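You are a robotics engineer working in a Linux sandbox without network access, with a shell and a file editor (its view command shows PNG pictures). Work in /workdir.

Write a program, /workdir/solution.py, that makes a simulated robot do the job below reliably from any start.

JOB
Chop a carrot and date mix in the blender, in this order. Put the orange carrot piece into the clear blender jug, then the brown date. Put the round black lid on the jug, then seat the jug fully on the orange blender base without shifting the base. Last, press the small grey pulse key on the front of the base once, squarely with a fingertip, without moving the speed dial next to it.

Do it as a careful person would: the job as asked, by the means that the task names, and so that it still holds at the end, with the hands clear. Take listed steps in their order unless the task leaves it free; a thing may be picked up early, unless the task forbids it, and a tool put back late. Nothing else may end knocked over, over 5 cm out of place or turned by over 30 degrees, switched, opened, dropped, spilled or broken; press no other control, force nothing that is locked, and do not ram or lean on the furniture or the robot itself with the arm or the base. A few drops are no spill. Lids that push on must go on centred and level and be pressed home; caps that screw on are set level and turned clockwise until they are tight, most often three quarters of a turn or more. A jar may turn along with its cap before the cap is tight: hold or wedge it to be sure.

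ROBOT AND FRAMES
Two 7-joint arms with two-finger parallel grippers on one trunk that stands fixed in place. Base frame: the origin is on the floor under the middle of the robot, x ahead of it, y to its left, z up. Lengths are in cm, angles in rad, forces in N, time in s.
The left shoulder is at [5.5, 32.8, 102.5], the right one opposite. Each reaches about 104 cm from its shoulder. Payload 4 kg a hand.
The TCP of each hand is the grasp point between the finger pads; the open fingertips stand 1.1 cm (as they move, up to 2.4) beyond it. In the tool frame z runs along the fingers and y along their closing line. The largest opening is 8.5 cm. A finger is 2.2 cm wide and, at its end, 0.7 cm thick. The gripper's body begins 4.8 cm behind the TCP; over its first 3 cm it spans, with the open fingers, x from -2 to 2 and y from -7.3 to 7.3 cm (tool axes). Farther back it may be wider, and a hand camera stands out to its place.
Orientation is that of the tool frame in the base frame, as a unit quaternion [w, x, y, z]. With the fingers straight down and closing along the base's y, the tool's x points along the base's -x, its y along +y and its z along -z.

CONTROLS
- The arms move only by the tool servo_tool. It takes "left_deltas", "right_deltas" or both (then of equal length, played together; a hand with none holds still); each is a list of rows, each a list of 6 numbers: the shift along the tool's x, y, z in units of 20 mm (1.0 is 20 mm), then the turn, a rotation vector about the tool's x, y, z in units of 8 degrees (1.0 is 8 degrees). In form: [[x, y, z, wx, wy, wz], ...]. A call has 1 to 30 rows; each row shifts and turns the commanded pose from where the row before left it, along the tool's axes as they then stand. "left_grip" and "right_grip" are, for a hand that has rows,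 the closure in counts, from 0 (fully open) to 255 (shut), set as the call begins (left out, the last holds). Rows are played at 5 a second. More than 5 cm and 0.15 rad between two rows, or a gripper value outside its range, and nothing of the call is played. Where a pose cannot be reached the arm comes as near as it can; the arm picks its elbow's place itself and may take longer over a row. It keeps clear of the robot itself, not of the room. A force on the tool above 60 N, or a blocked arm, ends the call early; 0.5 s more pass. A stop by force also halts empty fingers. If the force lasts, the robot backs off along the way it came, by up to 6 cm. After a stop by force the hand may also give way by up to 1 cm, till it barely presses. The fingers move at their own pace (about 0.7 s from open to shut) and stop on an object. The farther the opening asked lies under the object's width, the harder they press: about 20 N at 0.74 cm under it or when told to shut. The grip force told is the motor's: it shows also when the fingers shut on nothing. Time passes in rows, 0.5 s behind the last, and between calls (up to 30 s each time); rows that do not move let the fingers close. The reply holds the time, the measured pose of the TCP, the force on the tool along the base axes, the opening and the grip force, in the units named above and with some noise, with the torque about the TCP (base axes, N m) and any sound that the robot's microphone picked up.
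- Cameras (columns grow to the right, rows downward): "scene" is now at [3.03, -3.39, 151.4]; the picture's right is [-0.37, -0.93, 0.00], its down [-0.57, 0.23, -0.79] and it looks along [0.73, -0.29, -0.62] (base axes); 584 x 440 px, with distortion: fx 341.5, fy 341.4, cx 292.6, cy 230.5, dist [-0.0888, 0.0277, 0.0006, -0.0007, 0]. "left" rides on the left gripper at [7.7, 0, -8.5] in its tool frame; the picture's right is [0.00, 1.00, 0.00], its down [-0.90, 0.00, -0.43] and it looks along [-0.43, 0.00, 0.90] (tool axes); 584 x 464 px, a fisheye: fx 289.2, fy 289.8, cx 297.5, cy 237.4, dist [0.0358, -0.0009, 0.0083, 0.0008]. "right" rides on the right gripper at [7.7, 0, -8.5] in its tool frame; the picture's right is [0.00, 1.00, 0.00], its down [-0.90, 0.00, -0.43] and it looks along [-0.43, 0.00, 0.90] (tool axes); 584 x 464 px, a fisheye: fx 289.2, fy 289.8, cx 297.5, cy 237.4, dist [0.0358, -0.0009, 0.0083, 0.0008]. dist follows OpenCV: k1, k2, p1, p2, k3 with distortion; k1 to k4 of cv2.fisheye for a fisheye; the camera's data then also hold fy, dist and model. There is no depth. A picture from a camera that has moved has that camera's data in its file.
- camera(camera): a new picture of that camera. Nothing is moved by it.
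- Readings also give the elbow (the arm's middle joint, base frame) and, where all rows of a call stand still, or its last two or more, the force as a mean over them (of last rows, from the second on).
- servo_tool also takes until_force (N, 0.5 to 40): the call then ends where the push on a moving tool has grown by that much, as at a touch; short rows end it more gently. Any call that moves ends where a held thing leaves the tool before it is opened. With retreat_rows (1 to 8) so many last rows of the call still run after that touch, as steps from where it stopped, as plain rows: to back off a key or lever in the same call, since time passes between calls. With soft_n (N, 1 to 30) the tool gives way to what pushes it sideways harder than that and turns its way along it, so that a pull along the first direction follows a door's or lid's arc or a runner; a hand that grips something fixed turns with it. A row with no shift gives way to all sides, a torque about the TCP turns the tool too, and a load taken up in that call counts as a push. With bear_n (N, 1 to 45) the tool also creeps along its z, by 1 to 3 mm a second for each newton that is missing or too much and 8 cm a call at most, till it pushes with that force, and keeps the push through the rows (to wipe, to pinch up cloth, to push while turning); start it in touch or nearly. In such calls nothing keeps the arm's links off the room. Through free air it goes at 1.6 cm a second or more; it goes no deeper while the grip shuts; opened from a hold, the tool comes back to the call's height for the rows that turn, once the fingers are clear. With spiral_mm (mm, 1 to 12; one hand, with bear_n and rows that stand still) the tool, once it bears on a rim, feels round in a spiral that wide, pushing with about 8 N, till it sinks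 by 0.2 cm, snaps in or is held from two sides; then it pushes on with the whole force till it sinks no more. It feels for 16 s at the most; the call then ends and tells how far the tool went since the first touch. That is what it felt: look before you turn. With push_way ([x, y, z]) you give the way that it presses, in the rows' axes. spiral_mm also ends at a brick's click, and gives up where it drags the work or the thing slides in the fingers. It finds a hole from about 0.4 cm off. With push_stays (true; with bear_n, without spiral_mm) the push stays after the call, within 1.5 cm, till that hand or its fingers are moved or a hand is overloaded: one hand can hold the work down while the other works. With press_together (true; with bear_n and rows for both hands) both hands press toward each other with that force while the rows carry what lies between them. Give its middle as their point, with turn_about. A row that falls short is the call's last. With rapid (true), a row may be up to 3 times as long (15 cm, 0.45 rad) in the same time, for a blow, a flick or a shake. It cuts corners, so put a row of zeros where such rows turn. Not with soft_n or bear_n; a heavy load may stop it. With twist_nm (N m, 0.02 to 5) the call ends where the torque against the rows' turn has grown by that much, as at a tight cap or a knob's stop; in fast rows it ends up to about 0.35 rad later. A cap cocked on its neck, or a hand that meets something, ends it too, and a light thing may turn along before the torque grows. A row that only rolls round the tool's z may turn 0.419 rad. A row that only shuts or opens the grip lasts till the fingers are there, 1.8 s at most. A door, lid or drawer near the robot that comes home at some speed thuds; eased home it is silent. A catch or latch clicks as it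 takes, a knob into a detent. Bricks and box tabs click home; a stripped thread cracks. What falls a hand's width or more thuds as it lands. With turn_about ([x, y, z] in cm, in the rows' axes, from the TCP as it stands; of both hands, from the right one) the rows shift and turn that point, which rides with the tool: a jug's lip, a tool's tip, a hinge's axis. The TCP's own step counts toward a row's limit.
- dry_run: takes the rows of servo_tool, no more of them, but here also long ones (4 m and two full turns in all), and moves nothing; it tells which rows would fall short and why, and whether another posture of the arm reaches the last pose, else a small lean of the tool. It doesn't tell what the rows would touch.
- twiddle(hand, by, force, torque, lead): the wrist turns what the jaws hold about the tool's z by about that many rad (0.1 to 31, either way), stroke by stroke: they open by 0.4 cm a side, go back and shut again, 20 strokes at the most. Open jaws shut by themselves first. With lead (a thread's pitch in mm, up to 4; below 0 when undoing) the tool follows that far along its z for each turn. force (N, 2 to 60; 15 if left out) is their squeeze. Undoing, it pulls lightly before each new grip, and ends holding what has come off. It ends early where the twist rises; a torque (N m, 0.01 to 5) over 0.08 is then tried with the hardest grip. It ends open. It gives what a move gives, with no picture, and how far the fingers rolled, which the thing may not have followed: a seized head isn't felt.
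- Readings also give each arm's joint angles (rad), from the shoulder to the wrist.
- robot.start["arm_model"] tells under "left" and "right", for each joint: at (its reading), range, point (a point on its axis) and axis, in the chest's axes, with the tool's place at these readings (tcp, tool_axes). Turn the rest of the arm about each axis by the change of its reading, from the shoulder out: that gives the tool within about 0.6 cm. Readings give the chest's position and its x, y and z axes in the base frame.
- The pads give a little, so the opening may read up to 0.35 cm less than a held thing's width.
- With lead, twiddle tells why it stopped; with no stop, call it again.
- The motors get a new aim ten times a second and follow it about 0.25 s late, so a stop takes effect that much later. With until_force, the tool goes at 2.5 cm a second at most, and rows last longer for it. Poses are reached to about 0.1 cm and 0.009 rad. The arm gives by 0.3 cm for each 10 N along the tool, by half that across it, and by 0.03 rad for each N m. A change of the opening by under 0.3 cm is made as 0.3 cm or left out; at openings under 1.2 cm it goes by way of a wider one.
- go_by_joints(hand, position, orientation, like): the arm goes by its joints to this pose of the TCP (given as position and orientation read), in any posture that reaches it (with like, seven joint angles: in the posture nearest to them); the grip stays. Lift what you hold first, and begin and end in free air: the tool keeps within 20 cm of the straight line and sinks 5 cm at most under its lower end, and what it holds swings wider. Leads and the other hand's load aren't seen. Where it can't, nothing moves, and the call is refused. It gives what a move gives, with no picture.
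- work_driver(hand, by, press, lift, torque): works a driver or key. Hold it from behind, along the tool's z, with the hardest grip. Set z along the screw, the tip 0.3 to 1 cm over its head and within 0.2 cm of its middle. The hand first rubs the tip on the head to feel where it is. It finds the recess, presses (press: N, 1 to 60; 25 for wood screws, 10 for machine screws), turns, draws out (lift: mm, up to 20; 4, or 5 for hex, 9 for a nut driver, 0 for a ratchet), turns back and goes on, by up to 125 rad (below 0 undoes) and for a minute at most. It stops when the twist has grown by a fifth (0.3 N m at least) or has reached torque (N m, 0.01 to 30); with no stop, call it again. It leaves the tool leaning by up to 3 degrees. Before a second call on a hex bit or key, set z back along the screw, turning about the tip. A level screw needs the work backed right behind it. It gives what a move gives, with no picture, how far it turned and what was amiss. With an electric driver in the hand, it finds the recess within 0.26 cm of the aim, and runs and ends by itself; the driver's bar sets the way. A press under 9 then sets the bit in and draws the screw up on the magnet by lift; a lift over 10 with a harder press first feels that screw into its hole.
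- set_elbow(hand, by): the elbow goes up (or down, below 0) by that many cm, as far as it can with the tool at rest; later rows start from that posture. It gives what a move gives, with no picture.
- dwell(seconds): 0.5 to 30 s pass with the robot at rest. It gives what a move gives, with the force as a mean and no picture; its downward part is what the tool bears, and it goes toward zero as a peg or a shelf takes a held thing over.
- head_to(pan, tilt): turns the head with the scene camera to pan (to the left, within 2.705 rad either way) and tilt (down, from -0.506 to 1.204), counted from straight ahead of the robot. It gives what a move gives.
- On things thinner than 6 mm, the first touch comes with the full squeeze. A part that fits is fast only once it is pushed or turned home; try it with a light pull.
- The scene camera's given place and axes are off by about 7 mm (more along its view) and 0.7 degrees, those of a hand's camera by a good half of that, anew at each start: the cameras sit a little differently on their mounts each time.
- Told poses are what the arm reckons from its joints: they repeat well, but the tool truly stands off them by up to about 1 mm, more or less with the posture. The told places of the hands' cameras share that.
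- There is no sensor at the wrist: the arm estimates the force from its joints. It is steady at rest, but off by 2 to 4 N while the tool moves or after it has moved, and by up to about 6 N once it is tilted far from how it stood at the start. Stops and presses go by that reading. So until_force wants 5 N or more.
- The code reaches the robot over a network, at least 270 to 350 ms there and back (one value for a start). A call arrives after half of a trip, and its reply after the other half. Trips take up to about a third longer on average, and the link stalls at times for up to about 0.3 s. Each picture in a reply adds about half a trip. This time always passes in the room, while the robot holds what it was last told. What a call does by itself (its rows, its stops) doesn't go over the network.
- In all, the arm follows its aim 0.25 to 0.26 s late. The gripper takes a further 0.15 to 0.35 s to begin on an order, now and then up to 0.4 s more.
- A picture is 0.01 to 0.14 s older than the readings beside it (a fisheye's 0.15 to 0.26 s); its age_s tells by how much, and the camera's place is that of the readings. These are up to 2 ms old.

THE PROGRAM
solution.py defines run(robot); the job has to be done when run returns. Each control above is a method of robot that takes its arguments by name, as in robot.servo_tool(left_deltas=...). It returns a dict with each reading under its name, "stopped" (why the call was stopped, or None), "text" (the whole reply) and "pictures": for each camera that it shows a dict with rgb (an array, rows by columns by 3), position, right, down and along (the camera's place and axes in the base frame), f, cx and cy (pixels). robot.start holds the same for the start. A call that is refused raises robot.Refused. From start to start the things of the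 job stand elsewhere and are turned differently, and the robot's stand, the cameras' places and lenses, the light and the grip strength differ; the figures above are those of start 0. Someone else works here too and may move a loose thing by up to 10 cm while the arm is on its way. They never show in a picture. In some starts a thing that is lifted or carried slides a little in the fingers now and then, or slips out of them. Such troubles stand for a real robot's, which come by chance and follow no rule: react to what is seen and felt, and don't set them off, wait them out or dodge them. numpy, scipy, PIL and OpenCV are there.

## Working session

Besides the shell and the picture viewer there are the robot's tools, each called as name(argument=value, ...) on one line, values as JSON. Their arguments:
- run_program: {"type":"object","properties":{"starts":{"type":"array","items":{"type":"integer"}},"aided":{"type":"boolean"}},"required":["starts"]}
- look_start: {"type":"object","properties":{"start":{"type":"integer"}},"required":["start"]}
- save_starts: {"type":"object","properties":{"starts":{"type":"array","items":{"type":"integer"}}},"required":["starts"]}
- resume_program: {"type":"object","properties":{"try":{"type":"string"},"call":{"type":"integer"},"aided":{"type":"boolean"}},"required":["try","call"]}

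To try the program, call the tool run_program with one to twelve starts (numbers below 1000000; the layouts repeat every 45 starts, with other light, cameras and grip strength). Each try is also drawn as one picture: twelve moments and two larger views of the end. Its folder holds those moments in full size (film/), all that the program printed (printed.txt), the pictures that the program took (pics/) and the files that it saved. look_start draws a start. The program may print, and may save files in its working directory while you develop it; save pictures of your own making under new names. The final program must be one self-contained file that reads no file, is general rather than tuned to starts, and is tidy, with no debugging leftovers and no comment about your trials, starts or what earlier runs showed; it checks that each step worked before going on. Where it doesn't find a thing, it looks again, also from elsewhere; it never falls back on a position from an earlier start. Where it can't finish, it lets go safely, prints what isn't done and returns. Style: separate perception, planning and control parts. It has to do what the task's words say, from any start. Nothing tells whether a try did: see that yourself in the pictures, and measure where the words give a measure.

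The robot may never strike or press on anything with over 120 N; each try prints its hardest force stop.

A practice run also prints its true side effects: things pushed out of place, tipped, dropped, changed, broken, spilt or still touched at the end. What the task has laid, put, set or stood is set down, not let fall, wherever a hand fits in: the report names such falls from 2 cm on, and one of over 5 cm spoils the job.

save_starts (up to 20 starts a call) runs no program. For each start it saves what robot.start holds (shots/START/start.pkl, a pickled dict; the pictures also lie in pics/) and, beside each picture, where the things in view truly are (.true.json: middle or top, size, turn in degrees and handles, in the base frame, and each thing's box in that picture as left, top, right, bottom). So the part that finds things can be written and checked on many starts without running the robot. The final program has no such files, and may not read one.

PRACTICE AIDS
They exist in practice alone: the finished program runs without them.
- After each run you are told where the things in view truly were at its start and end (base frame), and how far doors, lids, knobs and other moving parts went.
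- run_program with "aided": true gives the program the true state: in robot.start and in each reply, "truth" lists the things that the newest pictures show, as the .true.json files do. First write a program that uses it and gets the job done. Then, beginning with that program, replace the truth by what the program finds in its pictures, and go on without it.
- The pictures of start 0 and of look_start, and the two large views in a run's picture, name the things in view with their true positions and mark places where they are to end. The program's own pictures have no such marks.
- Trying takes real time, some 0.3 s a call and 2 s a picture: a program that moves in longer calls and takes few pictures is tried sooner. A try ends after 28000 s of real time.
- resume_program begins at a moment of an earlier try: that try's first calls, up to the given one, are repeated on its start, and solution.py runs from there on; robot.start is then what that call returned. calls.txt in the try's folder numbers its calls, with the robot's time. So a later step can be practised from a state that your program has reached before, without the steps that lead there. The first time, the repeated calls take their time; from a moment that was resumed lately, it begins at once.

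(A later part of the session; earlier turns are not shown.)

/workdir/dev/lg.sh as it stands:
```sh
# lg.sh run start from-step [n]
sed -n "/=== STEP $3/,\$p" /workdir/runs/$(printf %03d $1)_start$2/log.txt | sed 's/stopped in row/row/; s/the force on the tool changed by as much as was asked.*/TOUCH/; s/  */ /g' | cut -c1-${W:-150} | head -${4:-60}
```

run_program(starts=[1048,1053,1055,1057,1058,1060,1063,1064,1069,1072,1073,1075], aided=false)

```text
start 1048: the program ran to its end; ended at 329 s after 130 calls; force stops 0; side effects: none; picture: runs/032_start1048/film.png
truly, at the start (base frame, cm): carrot piece middle [58.9, 3.1, 86.3], turned -178.0 degrees; blender jar middle [61.0, -45.1, 97.5], turned 137.0 degrees; date middle [64.4, 10.0, 85.8], turned 58.0 degrees; blender lid middle [61.9, -21.5, 87.5], turned -178.0 degrees; blender jar mouth top [62.5, -43.5, 109.9], turned 137.0 degrees; blender drive top [82.1, -63.9, 101.5], turned -88.0 degrees; blender beater middle [62.5, -43.5, 88.0], turned to -0.0 degrees (shut 0.0, open 360.0); faceted water tumbler middle [69.3, 41.4, 93.8], turned -178.0 degrees; faceted water tumbler middle [71.3, 51.2, 93.8], turned -178.0 degrees; faceted water tumbler middle [78.0, 36.5, 93.8], turned -178.0 degrees; juicer switch middle [76.4, -39.2, 91.5], turned to -0.0 degrees (shut 0.0, open 44.0)
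truly, at the end (base frame, cm): carrot piece middle [84.2, -65.2, 105.0], turned -50.0 degrees; blender jar middle [80.0, -64.7, 114.0], turned 117.0 degrees; date middle [85.0, -61.0, 104.5], turned 133.0 degrees; blender lid middle [82.1, -63.6, 127.8], turned 168.0 degrees; blender drive top [82.1, -63.9, 101.5], turned -88.0 degrees; blender pulse key middle [71.7, -68.2, 96.4], slid to -0.0 (shut 0.0, open 0.4); blender speed dial middle [70.9, -62.0, 95.7], turned to 0.0 degrees (shut 0.0, open 100.0); blender beater middle [82.0, -63.7, 104.5], turned to 9147.4 degrees (shut 0.0, open 360.0); small pail middle [75.7, -85.1, 103.0], turned -178.0 degrees; 10 litre water bottle middle [32.1, -82.3, 108.0], turned -178.0 degrees; faceted water tumbler middle [69.3, 41.4, 93.8], turned -178.0 degrees; blender middle [82.0, -63.9, 93.9], turned -88.0 degrees; faceted water tumbler middle [71.3, 51.2, 93.8], turned -178.0 degrees; milk powder tin middle [75.7, -85.1, 90.7], turned -128.0 degrees; juicer switch middle [76.4, -39.2, 91.5], turned to -0.0 degrees (shut 0.0, open 44.0); faceted water tumbler middle [78.0, 36.5, 93.8], turned -178.0 degrees
truly, parts that move: blender beater turns from 0 (shut) to 360 (open) degrees: -0 at the start, -48.6 to 9147.4 on the way, 9147.4 at the end; juicer switch turns from 0 (shut) to 44 (open) degrees: -0 at the start, -0 to -0 on the way, -0 at the end; blender speed dial turns from 0 (shut) to 100 (open) degrees: 0 at the start, 0 to 0 on the way, 0 at the end; blender pulse key slides from 0 (shut) to 4 (open) mm: -0 at the start, -0 to 4 on the way, -0 at the end; tin low cupboard door turns from 0 (shut) to 100 (open) degrees: 0 at the start, 0 to 0 on the way, 0 at the end
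Trouble: the lid slipped out of the fingers.
Done.
t 328 real 847 cpu 34 pics 33

start 1053: the program ran to its end; ended at 346 s after 140 calls; force stops 0; side effects: none; picture: runs/032_start1053/film.png
truly, at the start (base frame, cm): carrot piece middle [56.4, 7.7, 86.3], turned -178.0 degrees; blender jar middle [59.1, -40.5, 97.5], turned 137.0 degrees; date middle [62.8, 2.8, 85.8], turned -69.0 degrees; blender lid middle [57.2, -13.5, 87.5], turned -91.0 degrees; blender jar mouth top [60.6, -38.8, 109.9], turned 137.0 degrees; blender drive top [80.4, -59.1, 101.5], turned -88.0 degrees; blender beater middle [60.6, -38.8, 88.0], turned to -0.0 degrees (shut 0.0, open 360.0); faceted water tumbler middle [66.5, 46.2, 93.8], turned -178.0 degrees; faceted water tumbler middle [68.4, 56.0, 93.8], turned -178.0 degrees; faceted water tumbler middle [75.2, 41.3, 93.8], turned -178.0 degrees; juicer switch middle [74.4, -34.4, 91.5], turned to -0.0 degrees (shut 0.0, open 44.0)
truly, at the end (base frame, cm): carrot piece middle [82.6, -59.6, 105.0], turned 162.0 degrees; blender jar middle [78.1, -59.8, 114.0], turned 120.0 degrees; date middle [76.5, -57.3, 104.1], turned 69.0 degrees; blender lid middle [80.1, -58.6, 127.8], turned -99.0 degrees; blender pulse key middle [70.1, -63.5, 96.4], slid to -0.0 (shut 0.0, open 0.4); blender speed dial middle [69.2, -57.3, 95.7], turned to 0.0 degrees (shut 0.0, open 100.0); blender beater middle [80.0, -58.7, 104.5], turned to 8428.2 degrees (shut 0.0, open 360.0); 10 litre water bottle middle [30.6, -78.0, 108.0], turned -178.0 degrees; small pail middle [74.2, -80.3, 103.0], turned -178.0 degrees; faceted water tumbler middle [66.5, 46.2, 93.8], turned -178.0 degrees; blender middle [80.3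, -59.1, 93.9], turned -88.0 degrees; milk powder tin middle [74.2, -80.3, 90.7], turned -128.0 degrees; faceted water tumbler middle [68.4, 56.0, 93.8], turned -178.0 degrees; juicer switch middle [74.4, -34.4, 91.5], turned to -0.0 degrees (shut 0.0, open 44.0); faceted water tumbler middle [75.2, 41.3, 93.8], turned -178.0 degrees
truly, parts that move: blender beater turns from 0 (shut) to 360 (open) degrees: -0 at the start, -14.4 to 8428.2 on the way, 8428.2 at the end; juicer switch turns from 0 (shut) to 44 (open) degrees: -0 at the start, -0 to -0 on the way, -0 at the end; blender speed dial turns from 0 (shut) to 100 (open) degrees: 0 at the start, 0 to 0 on the way, 0 at the end; blender pulse key slides from 0 (shut) to 4 (open) mm: -0 at the start, -0 to 4 on the way, -0 at the end; tin low cupboard door turns from 0 (shut) to 100 (open) degrees: 0 at the start, 0 to 0 on the way, 0 at the end; end high cupboard door turns from 0 (shut) to 100 (open) degrees: 0 at the start, 0 to 0 on the way, 0 at the end
Done.
t 346 real 897 cpu 38 pics 32

start 1055: the program ran to its end; ended at 292 s after 118 calls; force stops 0; side effects: none; picture: runs/032_start1055/film.png
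truly, at the start (base frame, cm): carrot piece middle [54.8, 13.2, 86.3], turned -174.0 degrees; blender jar middle [60.4, -34.8, 97.5], turned 141.0 degrees; date middle [62.9, 6.2, 85.8], turned -140.0 degrees; blender lid middle [59.6, -11.1, 87.5], turned -174.0 degrees; blender jar mouth top [61.8, -33.0, 109.9], turned 141.0 degrees; blender drive top [82.8, -52.0, 101.5], turned -84.0 degrees; blender speed dial middle [71.5, -51.0, 95.7], turned to 0.0 degrees (shut 0.0, open 100.0); blender beater middle [61.8, -33.0, 88.0], turned to -0.0 degrees (shut 0.0, open 360.0); faceted water tumbler middle [62.4, 52.1, 93.8], turned -174.0 degrees; 20 litre water bottle middle [12.3, -65.2, 111.0], turned -174.0 degrees; faceted water tumbler middle [71.5, 47.9, 93.8], turned -174.0 degrees; 10 litre water bottle middle [34.3, -74.0, 108.0], turned -174.0 degrees; faceted water tumbler middle [63.7, 62.1, 93.8], turned -174.0 degrees; juicer switch middle [75.3, -27.8, 91.5], turned to -0.0 degrees (shut 0.0, open 44.0)
truly, at the end (base frame, cm): carrot piece middle [83.4, -49.1, 105.7], turned -112.0 degrees; blender jar middle [81.3, -53.6, 114.0], turned 145.0 degrees; date middle [80.4, -48.5, 104.5], turned 49.0 degrees; blender lid middle [82.7, -51.6, 127.8], turned 174.0 degrees; blender drive top [82.8, -52.0, 101.5], turned -84.0 degrees; blender pulse key middle [72.8, -57.1, 96.4], slid to -0.0 (shut 0.0, open 0.4); blender speed dial middle [71.5, -51.0, 95.7], turned to 0.0 degrees (shut 0.0, open 100.0); blender beater middle [82.6, -51.8, 104.5], turned to 9580.0 degrees (shut 0.0, open 360.0); faceted water tumbler middle [62.4, 52.1, 93.8], turned -174.0 degrees; small pail middle [78.0, -73.6, 103.0], turned -174.0 degrees; blender middle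 [82.7, -52.0, 93.9], turned -84.0 degrees; faceted water tumbler middle [71.5, 47.9, 93.8], turned -174.0 degrees; faceted water tumbler middle [63.7, 62.1, 93.8], turned -174.0 degrees; 10 litre water bottle middle [34.3, -74.0, 108.0], turned -174.0 degrees; juicer switch middle [75.3, -27.8, 91.5], turned to -0.0 degrees (shut 0.0, open 44.0)
truly, parts that move: blender speed dial turns from 0 (shut) to 100 (open) degrees: 0 at the start, 0 to 0 on the way, 0 at the end; blender beater turns from 0 (shut) to 360 (open) degrees: -0 at the start, -49.8 to 9581.3 on the way, 9580 at the end; juicer switch turns from 0 (shut) to 44 (open) degrees: -0 at the start, -0 to -0 on the way, -0 at the end; tin low cupboard door turns from 0 (shut) to 100 (open) degrees: 0 at the start, 0 to 0 on the way, 0 at the end; blender pulse key slides from 0 (shut) to 4 (open) mm: -0 at the start, -0 to 4 on the way, -0 at the end
Done.
t 291 real 778 cpu 36 pics 28

start 1057: the program ran to its end; ended at 400 s after 155 calls; force stops 0; side effects: none; picture: runs/032_start1057/film.png
truly, at the start (base frame, cm): carrot piece middle [56.5, 6.2, 86.3], turned 180.0 degrees; blender jar middle [57.1, -42.0, 97.5], turned 135.0 degrees; date middle [55.9, -0.3, 85.8], turned 63.0 degrees; blender lid middle [58.8, -18.4, 87.5], turned 180.0 degrees; blender jar mouth top [58.7, -40.4, 109.9], turned 135.0 degrees; blender beater middle [58.7, -40.4, 88.0], turned to -0.0 degrees (shut 0.0, open 360.0); faceted water tumbler middle [68.2, 44.2, 93.8], turned 180.0 degrees; juicer switch middle [72.7, -36.7, 91.5], turned to -0.0 degrees (shut 0.0, open 44.0); faceted water tumbler middle [70.6, 53.9, 93.8], turned 180.0 degrees; faceted water tumbler middle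 [76.8, 39.0, 93.8], turned 180.0 degrees
truly, at the end (base frame, cm): carrot piece middle [76.4, -59.3, 105.0], turned -75.0 degrees; blender jar middle [75.5, -62.5, 114.0], turned 111.0 degrees; date middle [77.8, -64.7, 104.1], turned 44.0 degrees; blender lid middle [77.7, -61.6, 127.8], turned 146.0 degrees; blender drive top [77.6, -61.5, 101.5], turned -90.0 degrees; blender pulse key middle [67.1, -65.5, 96.4], slid to -0.0 (shut 0.0, open 0.4); blender speed dial middle [66.5, -59.3, 95.7], turned to 0.0 degrees (shut 0.0, open 100.0); blender beater middle [77.6, -61.7, 104.5], turned to -59.1 degrees (shut 0.0, open 360.0); small pail middle [70.5, -82.5, 103.0], turned 180.0 degrees; 10 litre water bottle middle [27.0, -78.3, 108.0], turned 180.0 degrees; faceted water tumbler middle [68.2, 44.2, 93.8], turned 180.0 degrees; blender middle [77.5, -61.5, 93.9], turned -90.0 degrees; milk powder tin middle [70.5, -82.5, 90.7], turned -130.0 degrees; faceted water tumbler middle [70.6, 53.9, 93.8], turned 180.0 degrees; faceted water tumbler middle [76.8, 39.0, 93.8], turned 180.0 degrees; juicer switch middle [72.7, -36.7, 91.5], turned to -0.0 degrees (shut 0.0, open 44.0)
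truly, parts that move: blender beater turns from 0 (shut) to 360 (open) degrees: -0 at the start, -99.8 to -0 on the way, -59.1 at the end; juicer switch turns from 0 (shut) to 44 (open) degrees: -0 at the start, -0 to -0 on the way, -0 at the end; blender speed dial turns from 0 (shut) to 100 (open) degrees: 0 at the start, 0 to 0 on the way, 0 at the end; blender pulse key slides from 0 (shut) to 4 (open) mm: -0 at the start, -0 to 4 on the way, -0 at the end
Trouble: the date was not found.
Trouble: the fingers missed the lid.
Done.
t 399 real 1019 cpu 49 pics 39

start 1058: the program ran to its end; ended at 331 s after 136 calls; force stops 0; side effects: none; picture: runs/032_start1058/film.png
truly, at the start (base frame, cm): carrot piece middle [59.7, -0.4, 86.3], turned 177.0 degrees; blender jar middle [58.1, -48.7, 97.5], turned 132.0 degrees; date middle [64.2, 6.4, 85.8], turned 153.0 degrees; blender lid middle [58.8, -24.2, 87.5], turned -84.0 degrees; blender beater middle [59.8, -47.1, 88.0], turned to -0.0 degrees (shut 0.0, open 360.0); faceted water tumbler middle [73.2, 37.0, 93.8], turned 177.0 degrees; juicer switch middle [73.9, -44.0, 91.5], turned to -0.0 degrees (shut 0.0, open 44.0); faceted water tumbler middle [75.9, 46.6, 93.8], turned 177.0 degrees
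truly, at the end (base frame, cm): carrot piece middle [80.2, -69.8, 105.0], turned 150.0 degrees; blender jar middle [75.6, -69.4, 114.0], turned 112.0 degrees; date middle [76.0, -66.4, 104.1], turned 139.0 degrees; blender lid middle [77.9, -68.5, 127.8], turned -112.0 degrees; blender drive top [77.7, -69.1, 101.5], turned -93.0 degrees; blender pulse key middle [67.0, -72.5, 96.4], slid to -0.0 (shut 0.0, open 0.4); blender speed dial middle [66.7, -66.3, 95.7], turned to 0.0 degrees (shut 0.0, open 100.0); blender beater middle [77.7, -68.6, 104.5], turned to -30.8 degrees (shut 0.0, open 360.0); small pail middle [69.6, -89.7, 103.0], turned 177.0 degrees; 10 litre water bottle middle [26.4, -83.5, 108.0], turned 177.0 degrees; blender middle [77.6, -69.1, 93.9], turned -93.0 degrees; faceted water tumbler middle [73.2, 37.0, 93.8], turned 177.0 degrees; milk powder tin middle [69.6, -89.7, 90.7], turned -133.0 degrees; juicer switch middle [73.9, -44.0, 91.5], turned to -0.0 degrees (shut 0.0, open 44.0); faceted water tumbler middle [75.9, 46.6, 93.8], turned 177.0 degrees
truly, parts that move: blender beater turns from 0 (shut) to 360 (open) degrees: -0 at the start, -59.2 to -0 on the way, -30.8 at the end; juicer switch turns from 0 (shut) to 44 (open) degrees: -0 at the start, -0 to -0 on the way, -0 at the end; blender speed dial turns from 0 (shut) to 100 (open) degrees: 0 at the start, 0 to 0 on the way, 0 at the end; blender pulse key slides from 0 (shut) to 4 (open) mm: -0 at the start, -0 to 4 on the way, -0 at the end
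Done.
t 330 real 886 cpu 37 pics 35

start 1060: the program ran to its end; ended at 275 s after 113 calls; force stops 0; side effects: none; picture: runs/032_start1060/film.png
truly, at the start (base frame, cm): carrot piece middle [59.1, 6.6, 86.3], turned -176.0 degrees; blender jar middle [63.5, -41.5, 97.5], turned 139.0 degrees; date middle [61.2, -1.0, 85.8], turned 79.0 degrees; blender lid middle [61.3, -16.2, 87.5], turned -84.0 degrees; blender jar mouth top [65.0, -39.8, 109.9], turned 139.0 degrees; blender drive top [85.5, -59.3, 101.5], turned -86.0 degrees; blender speed dial middle [74.2, -57.9, 95.7], turned to 0.0 degrees (shut 0.0, open 100.0); faceted water tumbler middle [67.7, 45.4, 93.8], turned -176.0 degrees; blender beater middle [65.0, -39.8, 88.0], turned to -0.0 degrees (shut 0.0, open 360.0); faceted water tumbler middle [69.2, 55.3, 93.8], turned -176.0 degrees; faceted water tumbler middle [76.6, 40.9, 93.8], turned -176.0 degrees; 20 litre water bottle middle [14.7, -70.7, 111.0], turned -176.0 degrees
truly, at the end (base frame, cm): carrot piece middle [86.5, -61.4, 105.0], turned -53.0 degrees; blender jar middle [83.9, -61.0, 114.0], turned 144.0 degrees; date middle [88.8, -57.8, 104.0], turned 110.0 degrees; blender lid middle [85.2, -59.0, 127.8], turned -95.0 degrees; blender jar mouth top [85.2, -59.2, 126.5], turned 144.0 degrees; blender drive top [85.5, -59.3, 101.5], turned -86.0 degrees; blender pulse key middle [75.3, -64.1, 96.4], slid to -0.0 (shut 0.0, open 0.4); blender speed dial middle [74.2, -57.9, 95.7], turned to 0.0 degrees (shut 0.0, open 100.0); juicer switch middle [78.6, -34.9, 91.5], turned to -0.0 degrees (shut 0.0, open 44.0); blender beater middle [85.2, -59.2, 104.5], turned to 13228.7 degrees (shut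 0.0, open 360.0); blender middle [85.4, -59.3, 93.9], turned -86.0 degrees; centrifugal juicer middle [83.7, -26.0, 102.9], turned -86.0 degrees; faceted water tumbler middle [67.7, 45.4, 93.8], turned -176.0 degrees; faceted water tumbler middle [69.2, 55.3, 93.8], turned -176.0 degrees; small pail middle [80.1, -80.7, 103.0], turned -176.0 degrees; 10 litre water bottle middle [36.4, -80.0, 108.0], turned -176.0 degrees
truly, parts that move: blender speed dial turns from 0 (shut) to 100 (open) degrees: 0 at the start, 0 to 0 on the way, 0 at the end; blender beater turns from 0 (shut) to 360 (open) degrees: -0 at the start, -3 to 13228.7 on the way, 13228.7 at the end; juicer switch turns from 0 (shut) to 44 (open) degrees: -0 at the start, -0 to -0 on the way, -0 at the end; blender pulse key slides from 0 (shut) to 4 (open) mm: -0 at the start, -0 to 4 on the way, -0 at the end; tin low cupboard door turns from 0 (shut) to 100 (open) degrees: 0 at the start, 0 to 0 on the way, 0 at the end
Done.
t 274 real 746 cpu 34 pics 31

start 1063: the program ran to its end; ended at 342 s after 132 calls; force stops 0; side effects: none; picture: runs/032_start1063/film.png
truly, at the start (base frame, cm): carrot piece middle [57.1, 2.5, 86.3], turned 176.0 degrees; blender jar middle [54.8, -45.7, 97.5], turned 131.0 degrees; date middle [66.2, 5.2, 85.8], turned 115.0 degrees; blender lid middle [57.9, -22.3, 87.5], turned 176.0 degrees; blender pulse key middle [63.4, -69.7, 96.4], slid to -0.0 (shut 0.0, open 0.4); blender speed dial middle [63.2, -63.5, 95.7], turned to 0.0 degrees (shut 0.0, open 100.0); blender beater middle [56.5, -44.2, 88.0], turned to -0.0 degrees (shut 0.0, open 360.0); juicer switch middle [70.7, -41.3, 91.5], turned to -0.0 degrees (shut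 0.0, open 44.0); centrifugal juicer middle [77.0, -33.2, 102.9], turned -94.0 degrees; steel table spoon middle [75.9, -13.4, 94.1], turned 68.0 degrees; steel table spoon middle [72.5, -8.2, 94.1], turned -4.0 degrees; faceted water tumbler middle [71.1, 39.7, 93.8], turned 176.0 degrees; steel table spoon middle [81.8, -11.8, 94.0], turned 140.0 degrees; faceted water tumbler middle [74.0, 49.2, 93.8], turned 176.0 degrees; steel table spoon middle [76.5, -3.5, 94.1], turned -76.0 degrees; cutlery basket middle [77.8, -8.5, 91.5], turned 176.0 degrees
truly, at the end (base frame, cm): carrot piece middle [75.4, -64.5, 105.3], turned 26.0 degrees; blender jar middle [72.2, -67.1, 114.0], turned 111.0 degrees; blender lid middle [74.5, -66.2, 127.8], turned 142.0 degrees; blender drive top [74.1, -66.4, 101.5], turned -94.0 degrees; blender pulse key middle [63.4, -69.7, 96.4], slid to -0.0 (shut 0.0, open 0.4); blender speed dial middle [63.2, -63.5, 95.7], turned to 0.0 degrees (shut 0.0, open 100.0); blender beater middle [74.4, -66.3, 104.5], turned to 9554.4 degrees (shut 0.0, open 360.0); small pail middle [65.8, -86.9, 103.0], turned 176.0 degrees; 10 litre water bottle middle [22.6, -80.2, 108.0], turned 176.0 degrees; blender middle [74.0, -66.4, 93.9], turned -94.0 degrees; faceted water tumbler middle [71.1, 39.7, 93.8], turned 176.0 degrees; milk powder tin middle [65.8, -86.9, 90.7], turned -134.0 degrees; faceted water tumbler middle [74.0, 49.2, 93.8], turned 176.0 degrees; juicer switch middle [70.7, -41.3, 91.5], turned to -0.0 degrees (shut 0.0, open 44.0)
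truly, parts that move: blender pulse key slides from 0 (shut) to 4 (open) mm: -0 at the start, -0 to 4 on the way, -0 at the end; blender speed dial turns from 0 (shut) to 100 (open) degrees: 0 at the start, 0 to 0 on the way, 0 at the end; blender beater turns from 0 (shut) to 360 (open) degrees: -0 at the start, -93.8 to 9554.4 on the way, 9554.4 at the end; juicer switch turns from 0 (shut) to 44 (open) degrees: -0 at the start, -0 to -0 on the way, -0 at the end; tin low cupboard door turns from 0 (shut) to 100 (open) degrees: 0 at the start, 0 to 0 on the way, 0 at the end
Done.
t 341 real 858 cpu 36 pics 33

start 1064: the program ran to its end; ended at 290 s after 116 calls; force stops 0; side effects: none; picture: runs/032_start1064/film.png
truly, at the start (base frame, cm): carrot piece middle [58.4, 10.9, 86.3], turned -175.0 degrees; blender jar middle [63.1, -37.1, 97.5], turned 140.0 degrees; date middle [56.8, 19.8, 85.8], turned -132.0 degrees; blender lid middle [62.8, -13.5, 87.5], turned -175.0 degrees; blender jar mouth top [64.6, -35.4, 109.9], turned 140.0 degrees; blender drive top [85.2, -54.8, 101.5], turned -85.0 degrees; blender speed dial middle [73.9, -53.5, 95.7], turned to 0.0 degrees (shut 0.0, open 100.0); blender beater middle [64.6, -35.4, 88.0], turned to -0.0 degrees (shut 0.0, open 360.0); faceted water tumbler middle [66.8, 49.7, 93.8], turned -175.0 degrees; 20 litre water bottle middle [14.4, -66.6, 111.0], turned -175.0 degrees; 10 litre water bottle middle [36.3, -75.9, 108.0], turned -175.0 degrees; faceted water tumbler middle [75.7, 45.3, 93.8], turned -175.0 degrees; faceted water tumbler middle [68.2, 59.6, 93.8], turned -175.0 degrees
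truly, at the end (base frame, cm): carrot piece middle [85.9, -57.3, 105.0], turned 70.0 degrees; blender jar middle [83.8, -56.5, 114.0], turned 144.0 degrees; date middle [86.4, -51.8, 104.3], turned -47.0 degrees; blender lid middle [85.3, -54.6, 127.8], turned 175.0 degrees; blender drive top [85.2, -54.8, 101.5], turned -85.0 degrees; blender pulse key middle [75.1, -59.6, 96.4], slid to -0.0 (shut 0.0, open 0.4); blender speed dial middle [73.9, -53.5, 95.7], turned to 0.0 degrees (shut 0.0, open 100.0); blender beater middle [85.2, -54.7, 104.5], turned to 74.1 degrees (shut 0.0, open 360.0); juicer switch middle [78.2, -30.4, 91.5], turned to -0.0 degrees (shut 0.0, open 44.0); blender middle [85.1, -54.8, 93.9], turned -85.0 degrees; faceted water tumbler middle [66.8, 49.7, 93.8], turned -175.0 degrees; centrifugal juicer middle [83.2, -21.5, 102.9], turned -85.0 degrees; small pail middle [79.9, -76.3, 103.0], turned -175.0 degrees; faceted water tumbler middle [75.7, 45.3, 93.8], turned -175.0 degrees
truly, parts that move: blender speed dial turns from 0 (shut) to 100 (open) degrees: 0 at the start, 0 to 0 on the way, 0 at the end; blender beater turns from 0 (shut) to 360 (open) degrees: -0 at the start, -0 to 75.6 on the way, 74.1 at the end; juicer switch turns from 0 (shut) to 44 (open) degrees: -0 at the start, -0 to -0 on the way, -0 at the end; tin low cupboard door turns from 0 (shut) to 100 (open) degrees: 0 at the start, 0 to 0 on the way, 0 at the end; blender pulse key slides from 0 (shut) to 4 (open) mm: -0 at the start, -0 to 4 on the way, -0 at the end
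Done.
t 290 real 797 cpu 30 pics 27

start 1069: the program ran to its end; ended at 343 s after 137 calls; force stops 0; side effects: none; picture: runs/032_start1069/film.png
truly, at the start (base frame, cm): carrot piece middle [60.9, 0.4, 86.3], turned 175.0 degrees; blender jar middle [57.8, -47.8, 97.5], turned 130.0 degrees; date middle [62.0, -7.2, 85.8], turned -52.0 degrees; blender lid middle [61.3, -24.4, 87.5], turned 175.0 degrees; blender beater middle [59.6, -46.3, 88.0], turned to -0.0 degrees (shut 0.0, open 360.0); faceted water tumbler middle [75.5, 37.4, 93.8], turned 175.0 degrees; juicer switch middle [73.8, -43.6, 91.5], turned to -0.0 degrees (shut 0.0, open 44.0)
truly, at the end (base frame, cm): carrot piece middle [79.1, -68.7, 105.0], turned 1.0 degrees; blender jar middle [74.2, -69.3, 114.0], turned 111.0 degrees; date middle [72.7, -67.0, 104.6], turned -111.0 degrees; blender lid middle [76.4, -68.6, 127.8], turned 146.0 degrees; blender drive top [76.8, -68.8, 101.5], turned -95.0 degrees; blender pulse key middle [66.0, -71.9, 96.4], slid to -0.0 (shut 0.0, open 0.4); blender speed dial middle [65.9, -65.7, 95.7], turned to 0.0 degrees (shut 0.0, open 100.0); blender beater middle [76.3, -68.5, 104.5], turned to 8.8 degrees (shut 0.0, open 360.0); small pail middle [68.2, -89.2, 103.0], turned 175.0 degrees; 10 litre water bottle middle [25.1, -81.7, 108.0], turned 175.0 degrees; blender middle [76.7, -68.8, 93.9], turned -95.0 degrees; milk powder tin middle [68.2, -89.2, 90.7], turned -135.0 degrees; faceted water tumbler middle [75.5, 37.4, 93.8], turned 175.0 degrees
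truly, parts that move: blender beater turns from 0 (shut) to 360 (open) degrees: -0 at the start, -10.8 to 9.4 on the way, 8.8 at the end; juicer switch turns from 0 (shut) to 44 (open) degrees: -0 at the start, -0 to -0 on the way, -0 at the end; blender speed dial turns from 0 (shut) to 100 (open) degrees: 0 at the start, 0 to 0 on the way, 0 at the end; blender pulse key slides from 0 (shut) to 4 (open) mm: -0 at the start, -0 to 4 on the way, -0 at the end; tin low cupboard door turns from 0 (shut) to 100 (open) degrees: 0 at the start, 0 to 0 on the way, 0 at the end
Done.
t 343 real 870 cpu 38 pics 32

start 1072: the program ran to its end; ended at 313 s after 125 calls; force stops 0; side effects: none; picture: runs/032_start1072/film.png
truly, at the start (base frame, cm): carrot piece middle [56.1, 7.0, 86.3], turned -180.0 degrees; blender jar middle [57.1, -41.3, 97.5], turned 135.0 degrees; date middle [63.1, 1.3, 85.8], turned 110.0 degrees; blender lid middle [57.0, -15.1, 87.5], turned -93.0 degrees; blender jar mouth top [58.7, -39.7, 109.9], turned 135.0 degrees; blender drive top [77.8, -60.6, 101.5], turned -90.0 degrees; blender beater middle [58.7, -39.7, 88.0], turned to -0.0 degrees (shut 0.0, open 360.0); faceted water tumbler middle [67.5, 45.0, 93.8], turned -180.0 degrees; juicer switch middle [72.6, -35.8, 91.5], turned to -0.0 degrees (shut 0.0, open 44.0); faceted water tumbler middle [69.7, 54.8, 93.8], turned -180.0 degrees; faceted water tumbler middle [76.1, 39.9, 93.8], turned -180.0 degrees
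truly, at the end (base frame, cm): carrot piece middle [79.4, -58.3, 105.0], turned 53.0 degrees; blender jar middle [76.4, -62.2, 114.0], turned 143.0 degrees; date middle [81.0, -62.3, 104.2], turned 54.0 degrees; blender lid middle [77.7, -60.4, 127.8], turned -101.0 degrees; blender drive top [77.8, -60.6, 101.5], turned -90.0 degrees; blender pulse key middle [67.3, -64.7, 96.4], slid to -0.0 (shut 0.0, open 0.4); blender speed dial middle [66.6, -58.5, 95.7], turned to 0.0 degrees (shut 0.0, open 100.0); blender beater middle [77.8, -60.4, 104.5], turned to 10101.2 degrees (shut 0.0, open 360.0); small pail middle [70.8, -81.7, 103.0], turned -180.0 degrees; faceted water tumbler middle [67.5, 45.0, 93.8], turned -180.0 degrees; blender middle [77.7, -60.6, 93.9], turned -90.0 degrees; faceted water tumbler middle [69.7, 54.8, 93.8], turned -180.0 degrees; faceted water tumbler middle [76.1, 39.9, 93.8], turned -180.0 degrees; 10 litre water bottle middle [27.3, -77.8, 108.0], turned -180.0 degrees; milk powder tin middle [70.8, -81.7, 90.7], turned -130.0 degrees
truly, parts that move: blender beater turns from 0 (shut) to 360 (open) degrees: -0 at the start, -38.2 to 10101.2 on the way, 10101.2 at the end; juicer switch turns from 0 (shut) to 44 (open) degrees: -0 at the start, -0 to -0 on the way, -0 at the end; blender speed dial turns from 0 (shut) to 100 (open) degrees: 0 at the start, 0 to 0 on the way, 0 at the end; tin low cupboard door turns from 0 (shut) to 100 (open) degrees: 0 at the start, 0 to 0 on the way, 0 at the end; blender pulse key slides from 0 (shut) to 4 (open) mm: -0 at the start, -0 to 4 on the way, -0 at the end
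Done.
t 312 real 851 cpu 41 pics 35

start 1073: the program ran to its end; ended at 319 s after 127 calls; force stops 0; side effects: none; picture: runs/032_start1073/film.png
truly, at the start (base frame, cm): carrot piece middle [57.4, -2.9, 86.3], turned 177.0 degrees; blender jar middle [55.8, -51.2, 97.5], turned 132.0 degrees; date middle [56.5, 4.8, 85.8], turned 52.0 degrees; blender lid middle [58.5, -27.7, 87.5], turned 177.0 degrees; blender jar mouth top [57.5, -49.6, 109.9], turned 132.0 degrees; blender pulse key middle [64.7, -75.0, 96.4], slid to -0.0 (shut 0.0, open 0.4); blender speed dial middle [64.4, -68.8, 95.7], turned to 0.0 degrees (shut 0.0, open 100.0); blender beater middle [57.5, -49.6, 88.0], turned to -0.0 degrees (shut 0.0, open 360.0); faceted water tumbler middle [70.8, 34.5, 93.8], turned 177.0 degrees; faceted water tumbler middle [73.5, 44.1, 93.8], turned 177.0 degrees; juicer switch middle [71.6, -46.5, 91.5], turned to -0.0 degrees (shut 0.0, open 44.0); steel table spoon middle [72.9, -13.3, 94.1], turned -3.0 degrees; steel table spoon middle [76.4, -18.5, 94.1], turned 69.0 degrees
truly, at the end (base frame, cm): carrot piece middle [72.6, -71.8, 105.7], turned 41.0 degrees; blender jar middle [73.2, -72.3, 114.0], turned 116.0 degrees; date middle [73.4, -74.7, 104.2], turned 156.0 degrees; blender lid middle [75.4, -71.3, 127.9], turned 151.0 degrees; blender drive top [75.4, -71.5, 101.5], turned -93.0 degrees; blender pulse key middle [64.7, -75.0, 96.4], slid to -0.0 (shut 0.0, open 0.4); blender speed dial middle [64.4, -68.8, 95.7], turned to 0.0 degrees (shut 0.0, open 100.0); blender beater middle [75.3, -71.3, 104.5], turned to 1625.5 degrees (shut 0.0, open 360.0); small pail middle [67.4, -92.2, 103.0], turned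 177.0 degrees; 10 litre water bottle middle [24.1, -86.0, 108.0], turned 177.0 degrees; blender middle [75.3, -71.5, 93.9], turned -93.0 degrees; faceted water tumbler middle [70.8, 34.5, 93.8], turned 177.0 degrees; milk powder tin middle [67.4, -92.2, 90.7], turned -133.0 degrees; faceted water tumbler middle [73.5, 44.1, 93.8], turned 177.0 degrees; juicer switch middle [71.6, -46.5, 91.5], turned to -0.0 degrees (shut 0.0, open 44.0)
truly, parts that move: blender pulse key slides from 0 (shut) to 4 (open) mm: -0 at the start, -0 to 4 on the way, -0 at the end; blender speed dial turns from 0 (shut) to 100 (open) degrees: 0 at the start, 0 to 0 on the way, 0 at the end; blender beater turns from 0 (shut) to 360 (open) degrees: -0 at the start, -16 to 1627.5 on the way, 1625.5 at the end; juicer switch turns from 0 (shut) to 44 (open) degrees: -0 at the start, -0 to -0 on the way, -0 at the end; tin low cupboard door turns from 0 (shut) to 100 (open) degrees: 0 at the start, 0 to 0 on the way, 0 at the end
Done.
t 319 real 832 cpu 35 pics 33

start 1075: the program ran to its end; ended at 332 s after 123 calls; force stops 0; side effects: none; picture: runs/032_start1075/film.png
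truly, at the start (base frame, cm): carrot piece middle [59.1, 0.1, 86.3], turned 177.0 degrees; blender jar middle [57.3, -48.1, 97.5], turned 132.0 degrees; date middle [60.6, 10.9, 85.8], turned 100.0 degrees; blender lid middle [58.1, -14.8, 87.5], turned 86.0 degrees; blender beater middle [59.0, -46.6, 88.0], turned to -0.0 degrees (shut 0.0, open 360.0); faceted water tumbler middle [72.7, 37.4, 93.8], turned 177.0 degrees; juicer switch middle [73.1, -43.5, 91.5], turned to -0.0 degrees (shut 0.0, open 44.0); faceted water tumbler middle [75.5, 47.0, 93.8], turned 177.0 degrees
truly, at the end (base frame, cm): carrot piece middle [74.9, -66.7, 105.5], turned 130.0 degrees; blender jar middle [74.7, -69.4, 114.0], turned 110.0 degrees; date middle [73.2, -68.3, 104.0], turned 84.0 degrees; blender lid middle [76.9, -68.5, 127.8], turned 54.0 degrees; blender drive top [76.8, -68.6, 101.5], turned -93.0 degrees; blender pulse key middle [66.1, -72.1, 96.4], slid to -0.0 (shut 0.0, open 0.4); blender speed dial middle [65.8, -65.8, 95.7], turned to 0.0 degrees (shut 0.0, open 100.0); blender beater middle [76.8, -68.6, 104.5], turned to 8903.2 degrees (shut 0.0, open 360.0); small pail middle [68.7, -89.2, 103.0], turned 177.0 degrees; 10 litre water bottle middle [25.5, -82.9, 108.0], turned 177.0 degrees; blender middle [76.7, -68.6, 93.9], turned -93.0 degrees; faceted water tumbler middle [72.7, 37.4, 93.8], turned 177.0 degrees; milk powder tin middle [68.7, -89.2, 90.7], turned -133.0 degrees; faceted water tumbler middle [75.5, 47.0, 93.8], turned 177.0 degrees; juicer switch middle [73.1, -43.5, 91.5], turned to -0.0 degrees (shut 0.0, open 44.0)
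truly, parts that move: blender beater turns from 0 (shut) to 360 (open) degrees: -0 at the start, -31.5 to 8903.2 on the way, 8903.2 at the end; juicer switch turns from 0 (shut) to 44 (open) degrees: -0 at the start, -0 to -0 on the way, -0 at the end; blender speed dial turns from 0 (shut) to 100 (open) degrees: 0 at the start, 0 to 0 on the way, 0 at the end; blender pulse key slides from 0 (shut) to 4 (open) mm: -0 at the start, -0 to 3.8 on the way, -0 at the end; tin low cupboard door turns from 0 (shut) to 100 (open) degrees: 0 at the start, 0 to 0 on the way, 0 at the end
Done.
t 331 real 839 cpu 34 pics 31
```

```bash
cd /workdir; cp -r src dev/src_032; W=150 sh dev/lg.sh 32 1063 date 60 | grep -v "see .* \(base\|lid\)" | sed '/=== STEP put_lid/,$d'; echo; W=150 sh dev/lg.sh 32 1057 survey 200 | grep -v "see .* \(base\|lid\|jug\)\|JOINTS" | sed '/=== STEP put_lid/,$d'; ls runs/032_start1063 runs/032_start1063/film
```

```text
 46 === STEP date
 46 plan R cost 1.37 (0.76) lead None route 2 yaw 13 pitch 81 [0.6 0.96 0.02 0.62 0.04 1.43 1.15]
 53 R JOINTS err 0.02 q [ 0.78 0.82 -0.01 0.65 0.02 1.41 1.01] [-23.2 81.7 19.8] F [0.6 0.4 1.5] w 4.28
 54 R JOINTS err 0.03 q [0.6 0.96 0.02 0.62 0.04 1.43 1.15] [-13.4 70.4 10.7] F [-0.3 -0.5 0.7] w 4.28
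 54 plan R cost 0.79 (0.76) lead 1 route None yaw 13 pitch 81 [ 0.59 0.96 -0.01 0.62 0.06 1.43 1.15]
 56 R servo 2 [-13.4 70.7 10.6] F [-0.2 -1.2 0.7] w 4.28
 56 PIC 7 right eye [-16.2 78. 19.2]
 56 see 7 r date s0.83 n24 at [-11.8 70.9 0. ] yaw 109 tilt 0.0
 62 R servo 21 force=8.0 [-12.1 70.7 2.8] F [-0.1 0.3 0.8] w 4.28
 65 R servo 7 _grip=255 [-12.1 70.7 2.8] F [-0.2 -0.5 2.4] w 0.84
 67 R servo 5 [-12.1 70.8 8.7] F [-0.6 -0.8 0.3] w 0.84
 67 plan R cost 1.61 (0.05) lead None route 3 yaw 33 pitch 75 [-0.26 0.36 0.15 1.03 -0.26 1.59 0.89]
 71 R JOINTS err 0.00 q [ 0.58 0.68 -0.04 0.68 -0.02 1.32 1.15] [-14.6 73.9 29.3] F [-0.5 -0.3 -0.2] w 0.84
 73 R JOINTS err 0.01 q [0.22 0.32 0.1 0.89 0.03 1.43 0.64] [-13.5 39.8 41.4] F [-0.7 -0.5 0.5] w 0.84
 76 R JOINTS err 0.02 q [-0.26 0.36 0.15 1.03 -0.26 1.59 0.89] [-19.1 20.9 32.7] F [ 1.1 -0.2 0.9] w 0.84
 76 plan R cost 0.05 (0.05) lead 1 route None yaw 33 pitch 75 [-0.25 0.36 0.17 1.03 -0.27 1.59 0.9 ]
 77 R servo 2 [-18.9 20.9 32.6] F [ 0.7 -0.7 0.6] w 0.84
 77 PIC 8 right eye [-14.4 23.6 42.9]
 77 see 8 r jug s0.73 n84 nohandle at [-18.9 21. -0.1] yaw -138 tilt 0.0
 84 R servo 24 force=8.0 [-19.1 21. 21.4] F [-1.3 0.5 1.2] w 0.84
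 84 PIC 9 right eye [-14.6 23.7 31.7]
 84 see 9 r jug s0.82 n70 nohandle at [-18.9 21. -0. ] yaw -138 tilt 0.0
 87 R servo 7 _grip=185 [-19.1 21. 21.4] F [-1.3 0.5 1.2] w 2.4 !! heard: thud
 90 R servo 9 [-19.2 20.9 32.4] F [ 0. -1. 0.9] w 2.4
 90 PIC 10 right eye [-14.7 23.7 42.7]
 90 INJUG 10 date none
 90 plan R cost 0.13 (0.03) lead 1 route None yaw -26 pitch 58 [ 0. -0.18 -0.14 1.78 0.35 1.11 -0.75]
 94 R servo 11 [-32.3 27.6 31.6] F [-0.8 -0.7 1.2] w 2.4
 94 plan R cost 0.03 (0.03) lead 1 route None yaw -26 pitch 58 [-0.17 -0.18 -0.27 1.78 0.3 1.09 -0.71]
 95 R servo 2 [-32.3 27.7 31.6] F [-0.5 -0.5 1.1] w 2.4
 98 R servo 7 _grip=0 [-32.3 27.7 31.6] F [-0.6 -0.6 1.1] w 8.52
 98 PIC 11 right eye [-30.4 26.7 43. ]
 98 INJUG 11 date none
 98 plan R cost 0.13 (0.03) lead 1 route None yaw 3 pitch 63 [-0.62 -0.18 -0.09 1.76 -0.26 1.18 -2.56]
 102 R servo 9 [-33.3 25. 31.4] F [-0.8 -0.8 0.2] w 8.52
 105 R servo 9 [-34.4 22.3 31. ] F [-0.9 -0.8 0.3] w 8.52
 107 R servo 8 [-35.1 20. 30.8] F [-1.5 -0.8 1.2] w 8.52
 107 PIC 12 right eye [-45.9 19.5 35.1]
 107 INJUG 12 date none
 107 PIC 13 scene eye [-75.3 57.7 66.4]
 107 see 13 s jug s0.81 n151 at [-19.5 21.3 0.4] yaw -137 tilt 0.0
 107 PIC 14 right eye [-45.9 19.5 35.1]
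 107 see 14 r jug s0.78 n162 at [-18.9 21.3 0.3] yaw -138 tilt 0.0

 0 === STEP survey
 0 PIC 0 scene eye [ 2.4 -4.5 151.2]
 0 PIC 1 right eye [ 29.8 -33.7 121.4]
 0 PIC 2 left eye [ 30.4 33.4 121.1]
 0 plan R cost -0.40 (-0.45) lead 1 route None yaw -28 pitch 39 [-1.6 0.09 -1.98 1.62 0.84 1.05 2.04]
 3 R servo 10 [ 54.1 -35.2 124. ] F [ 0.1 -0.3 -0.6] w 8.52
 5 PIC 3 scene eye [ 2.4 -4.4 151.1]
 5 PIC 4 right eye [ 44.1 -29.8 123.7]
 5 see 3 s carrot s0.98 n977 at [-21.4 66.7 0. ] yaw 76 tilt 0.0
 5 see 2 l carrot s1.00 n1090 at [-21.1 67.5 0. ] yaw 76 tilt 0.0
 5 see 1 r carrot s0.76 n949 at [-21.3 67.9 0. ] yaw 80 tilt 0.0
 5 see 0 s carrot s0.97 n991 at [-21.4 66.7 0. ] yaw 76 tilt 0.0
 5 see 3 s date s0.73 n24 at [-21.9 60. 0. ] yaw 59 tilt 0.0
 5 see 2 l date s0.77 n24 at [-21.5 60.8 0. ] yaw 59 tilt 0.0
 5 see 1 r date s0.78 n24 at [-21.9 61.2 0. ] yaw 59 tilt 0.0
 5 see 0 s date s0.73 n24 at [-21.9 60. 0. ] yaw 59 tilt 0.0
 12 === STEP carrot
 17 R servo 7 _grip=46 [-23.6 26.3 39.1] F [-0.2 0.1 -0.1] w 7.0
 17 plan R cost 0.63 (0.39) lead 1 route None yaw 80 pitch 66 [-2.29 -0.75 -2.32 1.36 -0.99 1.22 1.53]
 20 R servo 9 [-22.6 45.4 24.5] F [ 0. -0.6 -0.3] w 7.0
 23 R servo 10 [-21.8 64.5 10.1] F [1.5 1.2 0.2] w 7.0
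 23 PIC 5 right eye [-21.3 68. 21. ]
 23 see 5 r carrot s0.95 n699 at [-21.4 67.7 -0. ] yaw 75 tilt 0.0
 28 R servo 18 force=8.0 [-21.4 67.5 2.8] F [-0.2 -1.9 0.5] w 7.0
 31 R servo 7 _grip=255 [-21.4 67.5 2.9] F [-0.2 -1.9 0.6] w 2.8
 33 R servo 5 [-21.5 67.5 8.8] F [ 1.8 -1. -1.2] w 2.8
 33 plan R cost 0.31 (0.05) lead 3 route None yaw 0 pitch 75 [-2.74 -0.54 -1.89 1.04 -0.69 1.66 0.6 ]
 36 R servo 10 [-21.3 64.6 32.3] F [-0.2 0. -0.2] w 2.8
 39 R servo 9 [-20.2 41.4 32.5] F [ 2. 1.2 -1.6] w 2.8
 42 R servo 9 [-19.3 21.1 32.4] F [-0.5 0.4 -0.3] w 2.8
 42 PIC 6 right eye [-14.1 21.3 42.6]
 42 see 6 r date s0.79 n24 at [-21.7 60.9 0. ] yaw 59 tilt 0.0
 48 R servo 23 force=8.0 [-19.2 20.9 21.5] F [0.6 0.2 0.6] w 2.8
 48 PIC 7 right eye [-14.1 21. 31.7]
 52 R servo 7 _grip=126 [-19.2 20.9 21.5] F [0.5 0.3 1. ] w 4.36 !! heard: thud
 54 R servo 9 [-19.3 20.9 32.4] F [-0.4 0. -0.9] w 4.36
 54 PIC 8 right eye [-14.1 21. 42.6]
 54 INJUG 8 carrot s0.96 n771 at [-19.8 23.2 2.3] yaw 53 tilt 0.0
 54 === STEP date
 54 plan R cost 0.47 (0.18) lead 3 route None yaw 60 pitch 77 [-2.18 -0.75 -2.19 1.34 -0.79 1.25 1.09]
 58 R servo 9 [-21. 41.6 32.4] F [ 0.1 -2.6 1.6] w 4.36
 61 R servo 8 [-22.6 59.3 29.9] F [-0.2 -1. -0.4] w 4.36
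 63 R servo 8 [-22.6 59.2 10.4] F [0.6 0.3 1.2] w 4.36
 63 PIC 9 right eye [-19.8 64.2 20.3]
 63 PIC 10 scene eye [-74.9 57.5 66.3]
 63 plan R cost 0.09 (0.00) lead 1 route None yaw 60 pitch 65 [-2.16 -0.4 -2.12 1.53 -0.74 1.24 1.21]
 68 R servo 6 [-26.3 52.7 22.6] F [ 0.6 1.4 -1.6] w 4.36
 70 R servo 7 _grip=0 [-26.3 52.7 22.6] F [ 0.5 1.3 -1.4] w 8.52
 70 PIC 11 right eye [-24.8 55.8 33.4]
 70 see 11 r date s0.79 n24 at [-22.1 60.9 0. ] yaw 59 tilt 0.0
 78 R servo 7 _grip=119 [-26.3 52.7 22.6] F [ 0.4 1.3 -1.7] w 4.52
 78 plan R cost 0.44 (0.25) lead 1 route None yaw 80 pitch 89 [-2.24 -0.87 -2.26 1.02 -0.64 1.5 1.22]
 80 R servo 7 [-22. 60.9 10.5] F [-0.3 -2.2 -0.1] w 4.52
 80 PIC 12 right eye [-20.8 68.5 19.1]
 80 plan R cost 0.19 (0.00) lead 1 route None yaw 60 pitch 65 [-2.34 -0.58 -2.2 1.14 -0.83 1.43 1.1 ]
 84 R servo 7 [-18.7 56.8 25.7] F [1.4 1.5 1.1] w 4.52
 87 R servo 7 _grip=0 [-18.7 56.8 25.7] F [1.3 1.6 1.3] w 8.52
 87 PIC 13 right eye [-17.1 59.9 36.5]
 87 see 13 r date s0.78 n24 at [-21.9 60.9 0. ] yaw 59 tilt 0.0
 94 R servo 7 _grip=119 [-18.7 56.8 25.7] F [1.4 1.6 1.5] w 4.52
 94 plan R cost 0.21 (0.00) lead 1 route None yaw 60 pitch 89 [-2.23 -0.9 -2.19 1.01 -0.69 1.52 0.89]
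 96 R servo 7 [-21.9 61. 10.4] F [ 0.8 0.6 -0.5] w 4.52
 96 PIC 14 right eye [-18.3 67.6 18.9]
 96 PRINT Trouble: the date was not found.
 96 plan R cost 0.47 (0.25) lead 3 route None yaw 40 pitch 89 [-2.21 -0.91 -2.13 1.01 -0.74 1.54 0.56]
 101 R servo 6 [-21.8 60.9 10.6] F [ 0.2 -1.4 -0.2] w 4.52
 101 PIC 15 right eye [-16.1 65.8 19.1]
 101 see 15 r date s0.80 n24 at [-22.1 60.7 0. ] yaw 59 tilt 0.0
 107 R servo 18 force=8.0 [-22.1 60.7 2.5] F [-1.1 -1.4 -0.2] w 4.52
 110 R servo 7 _grip=255 [-22.1 60.7 2.5] F [-1.2 -1.6 -0.3] w 1.08
 112 R servo 5 [-22.1 60.7 8.5] F [ 0.1 -0.5 -0.2] w 1.04
 112 plan R cost 1.71 (0.05) lead None route 2 yaw 30 pitch 74 [-0.29 0.4 -0.07 0.98 -0.15 1.57 0.74]
 117 REFUSED go_by_joints it found no way there; nothing moved [-0.29 0.4 -0.07 0.98 -0.15 1.57 0.74]
 117 REFUSED go_by_joints it found no way there; nothing moved [-1.18 0.08 -1.01 1.15 -0.45 1.38 0.87]
 126 plan R cost 0.05 (0.05) lead 1 route None yaw 30 pitch 74 [-0.29 0.4 -0.07 0.98 -0.15 1.57 0.74]
 127 R servo 2 [-19.1 20.7 32.6] F [0.6 0.2 1.5] w 1.04
 127 PIC 16 right eye [-14.7 23.5 42.7]
 134 R servo 24 force=8.0 [-19.1 20.9 21.4] F [0.5 0.1 2.5] w 1.04
 134 PIC 17 right eye [-14.7 23.5 31.6]
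 137 R servo 7 _grip=179 [-19.1 20.9 21.4] F [0.3 0.4 2.5] w 2.52 !! heard: thud
 140 R servo 9 [-19.1 20.9 32.4] F [0.4 0.3 0.1] w 2.52
 140 PIC 18 right eye [-14.7 23.7 42.5]
 140 INJUG 18 date s0.64 n24 at [-18.7 18.6 2.2] yaw 59 tilt 0.0
runs/032_start1063:
calls.txt
film
film.png
log.txt
pics
printed.txt
shots.pkl
solution.py

runs/032_start1063/film:
00_0s.png
01_20s.png
02_53s.png
03_77s.png
04_95s.png
05_115s.png
06_139s.png
07_167s.png
08_201s.png
09_238s.png
10_305s.png
11_342s.png
```

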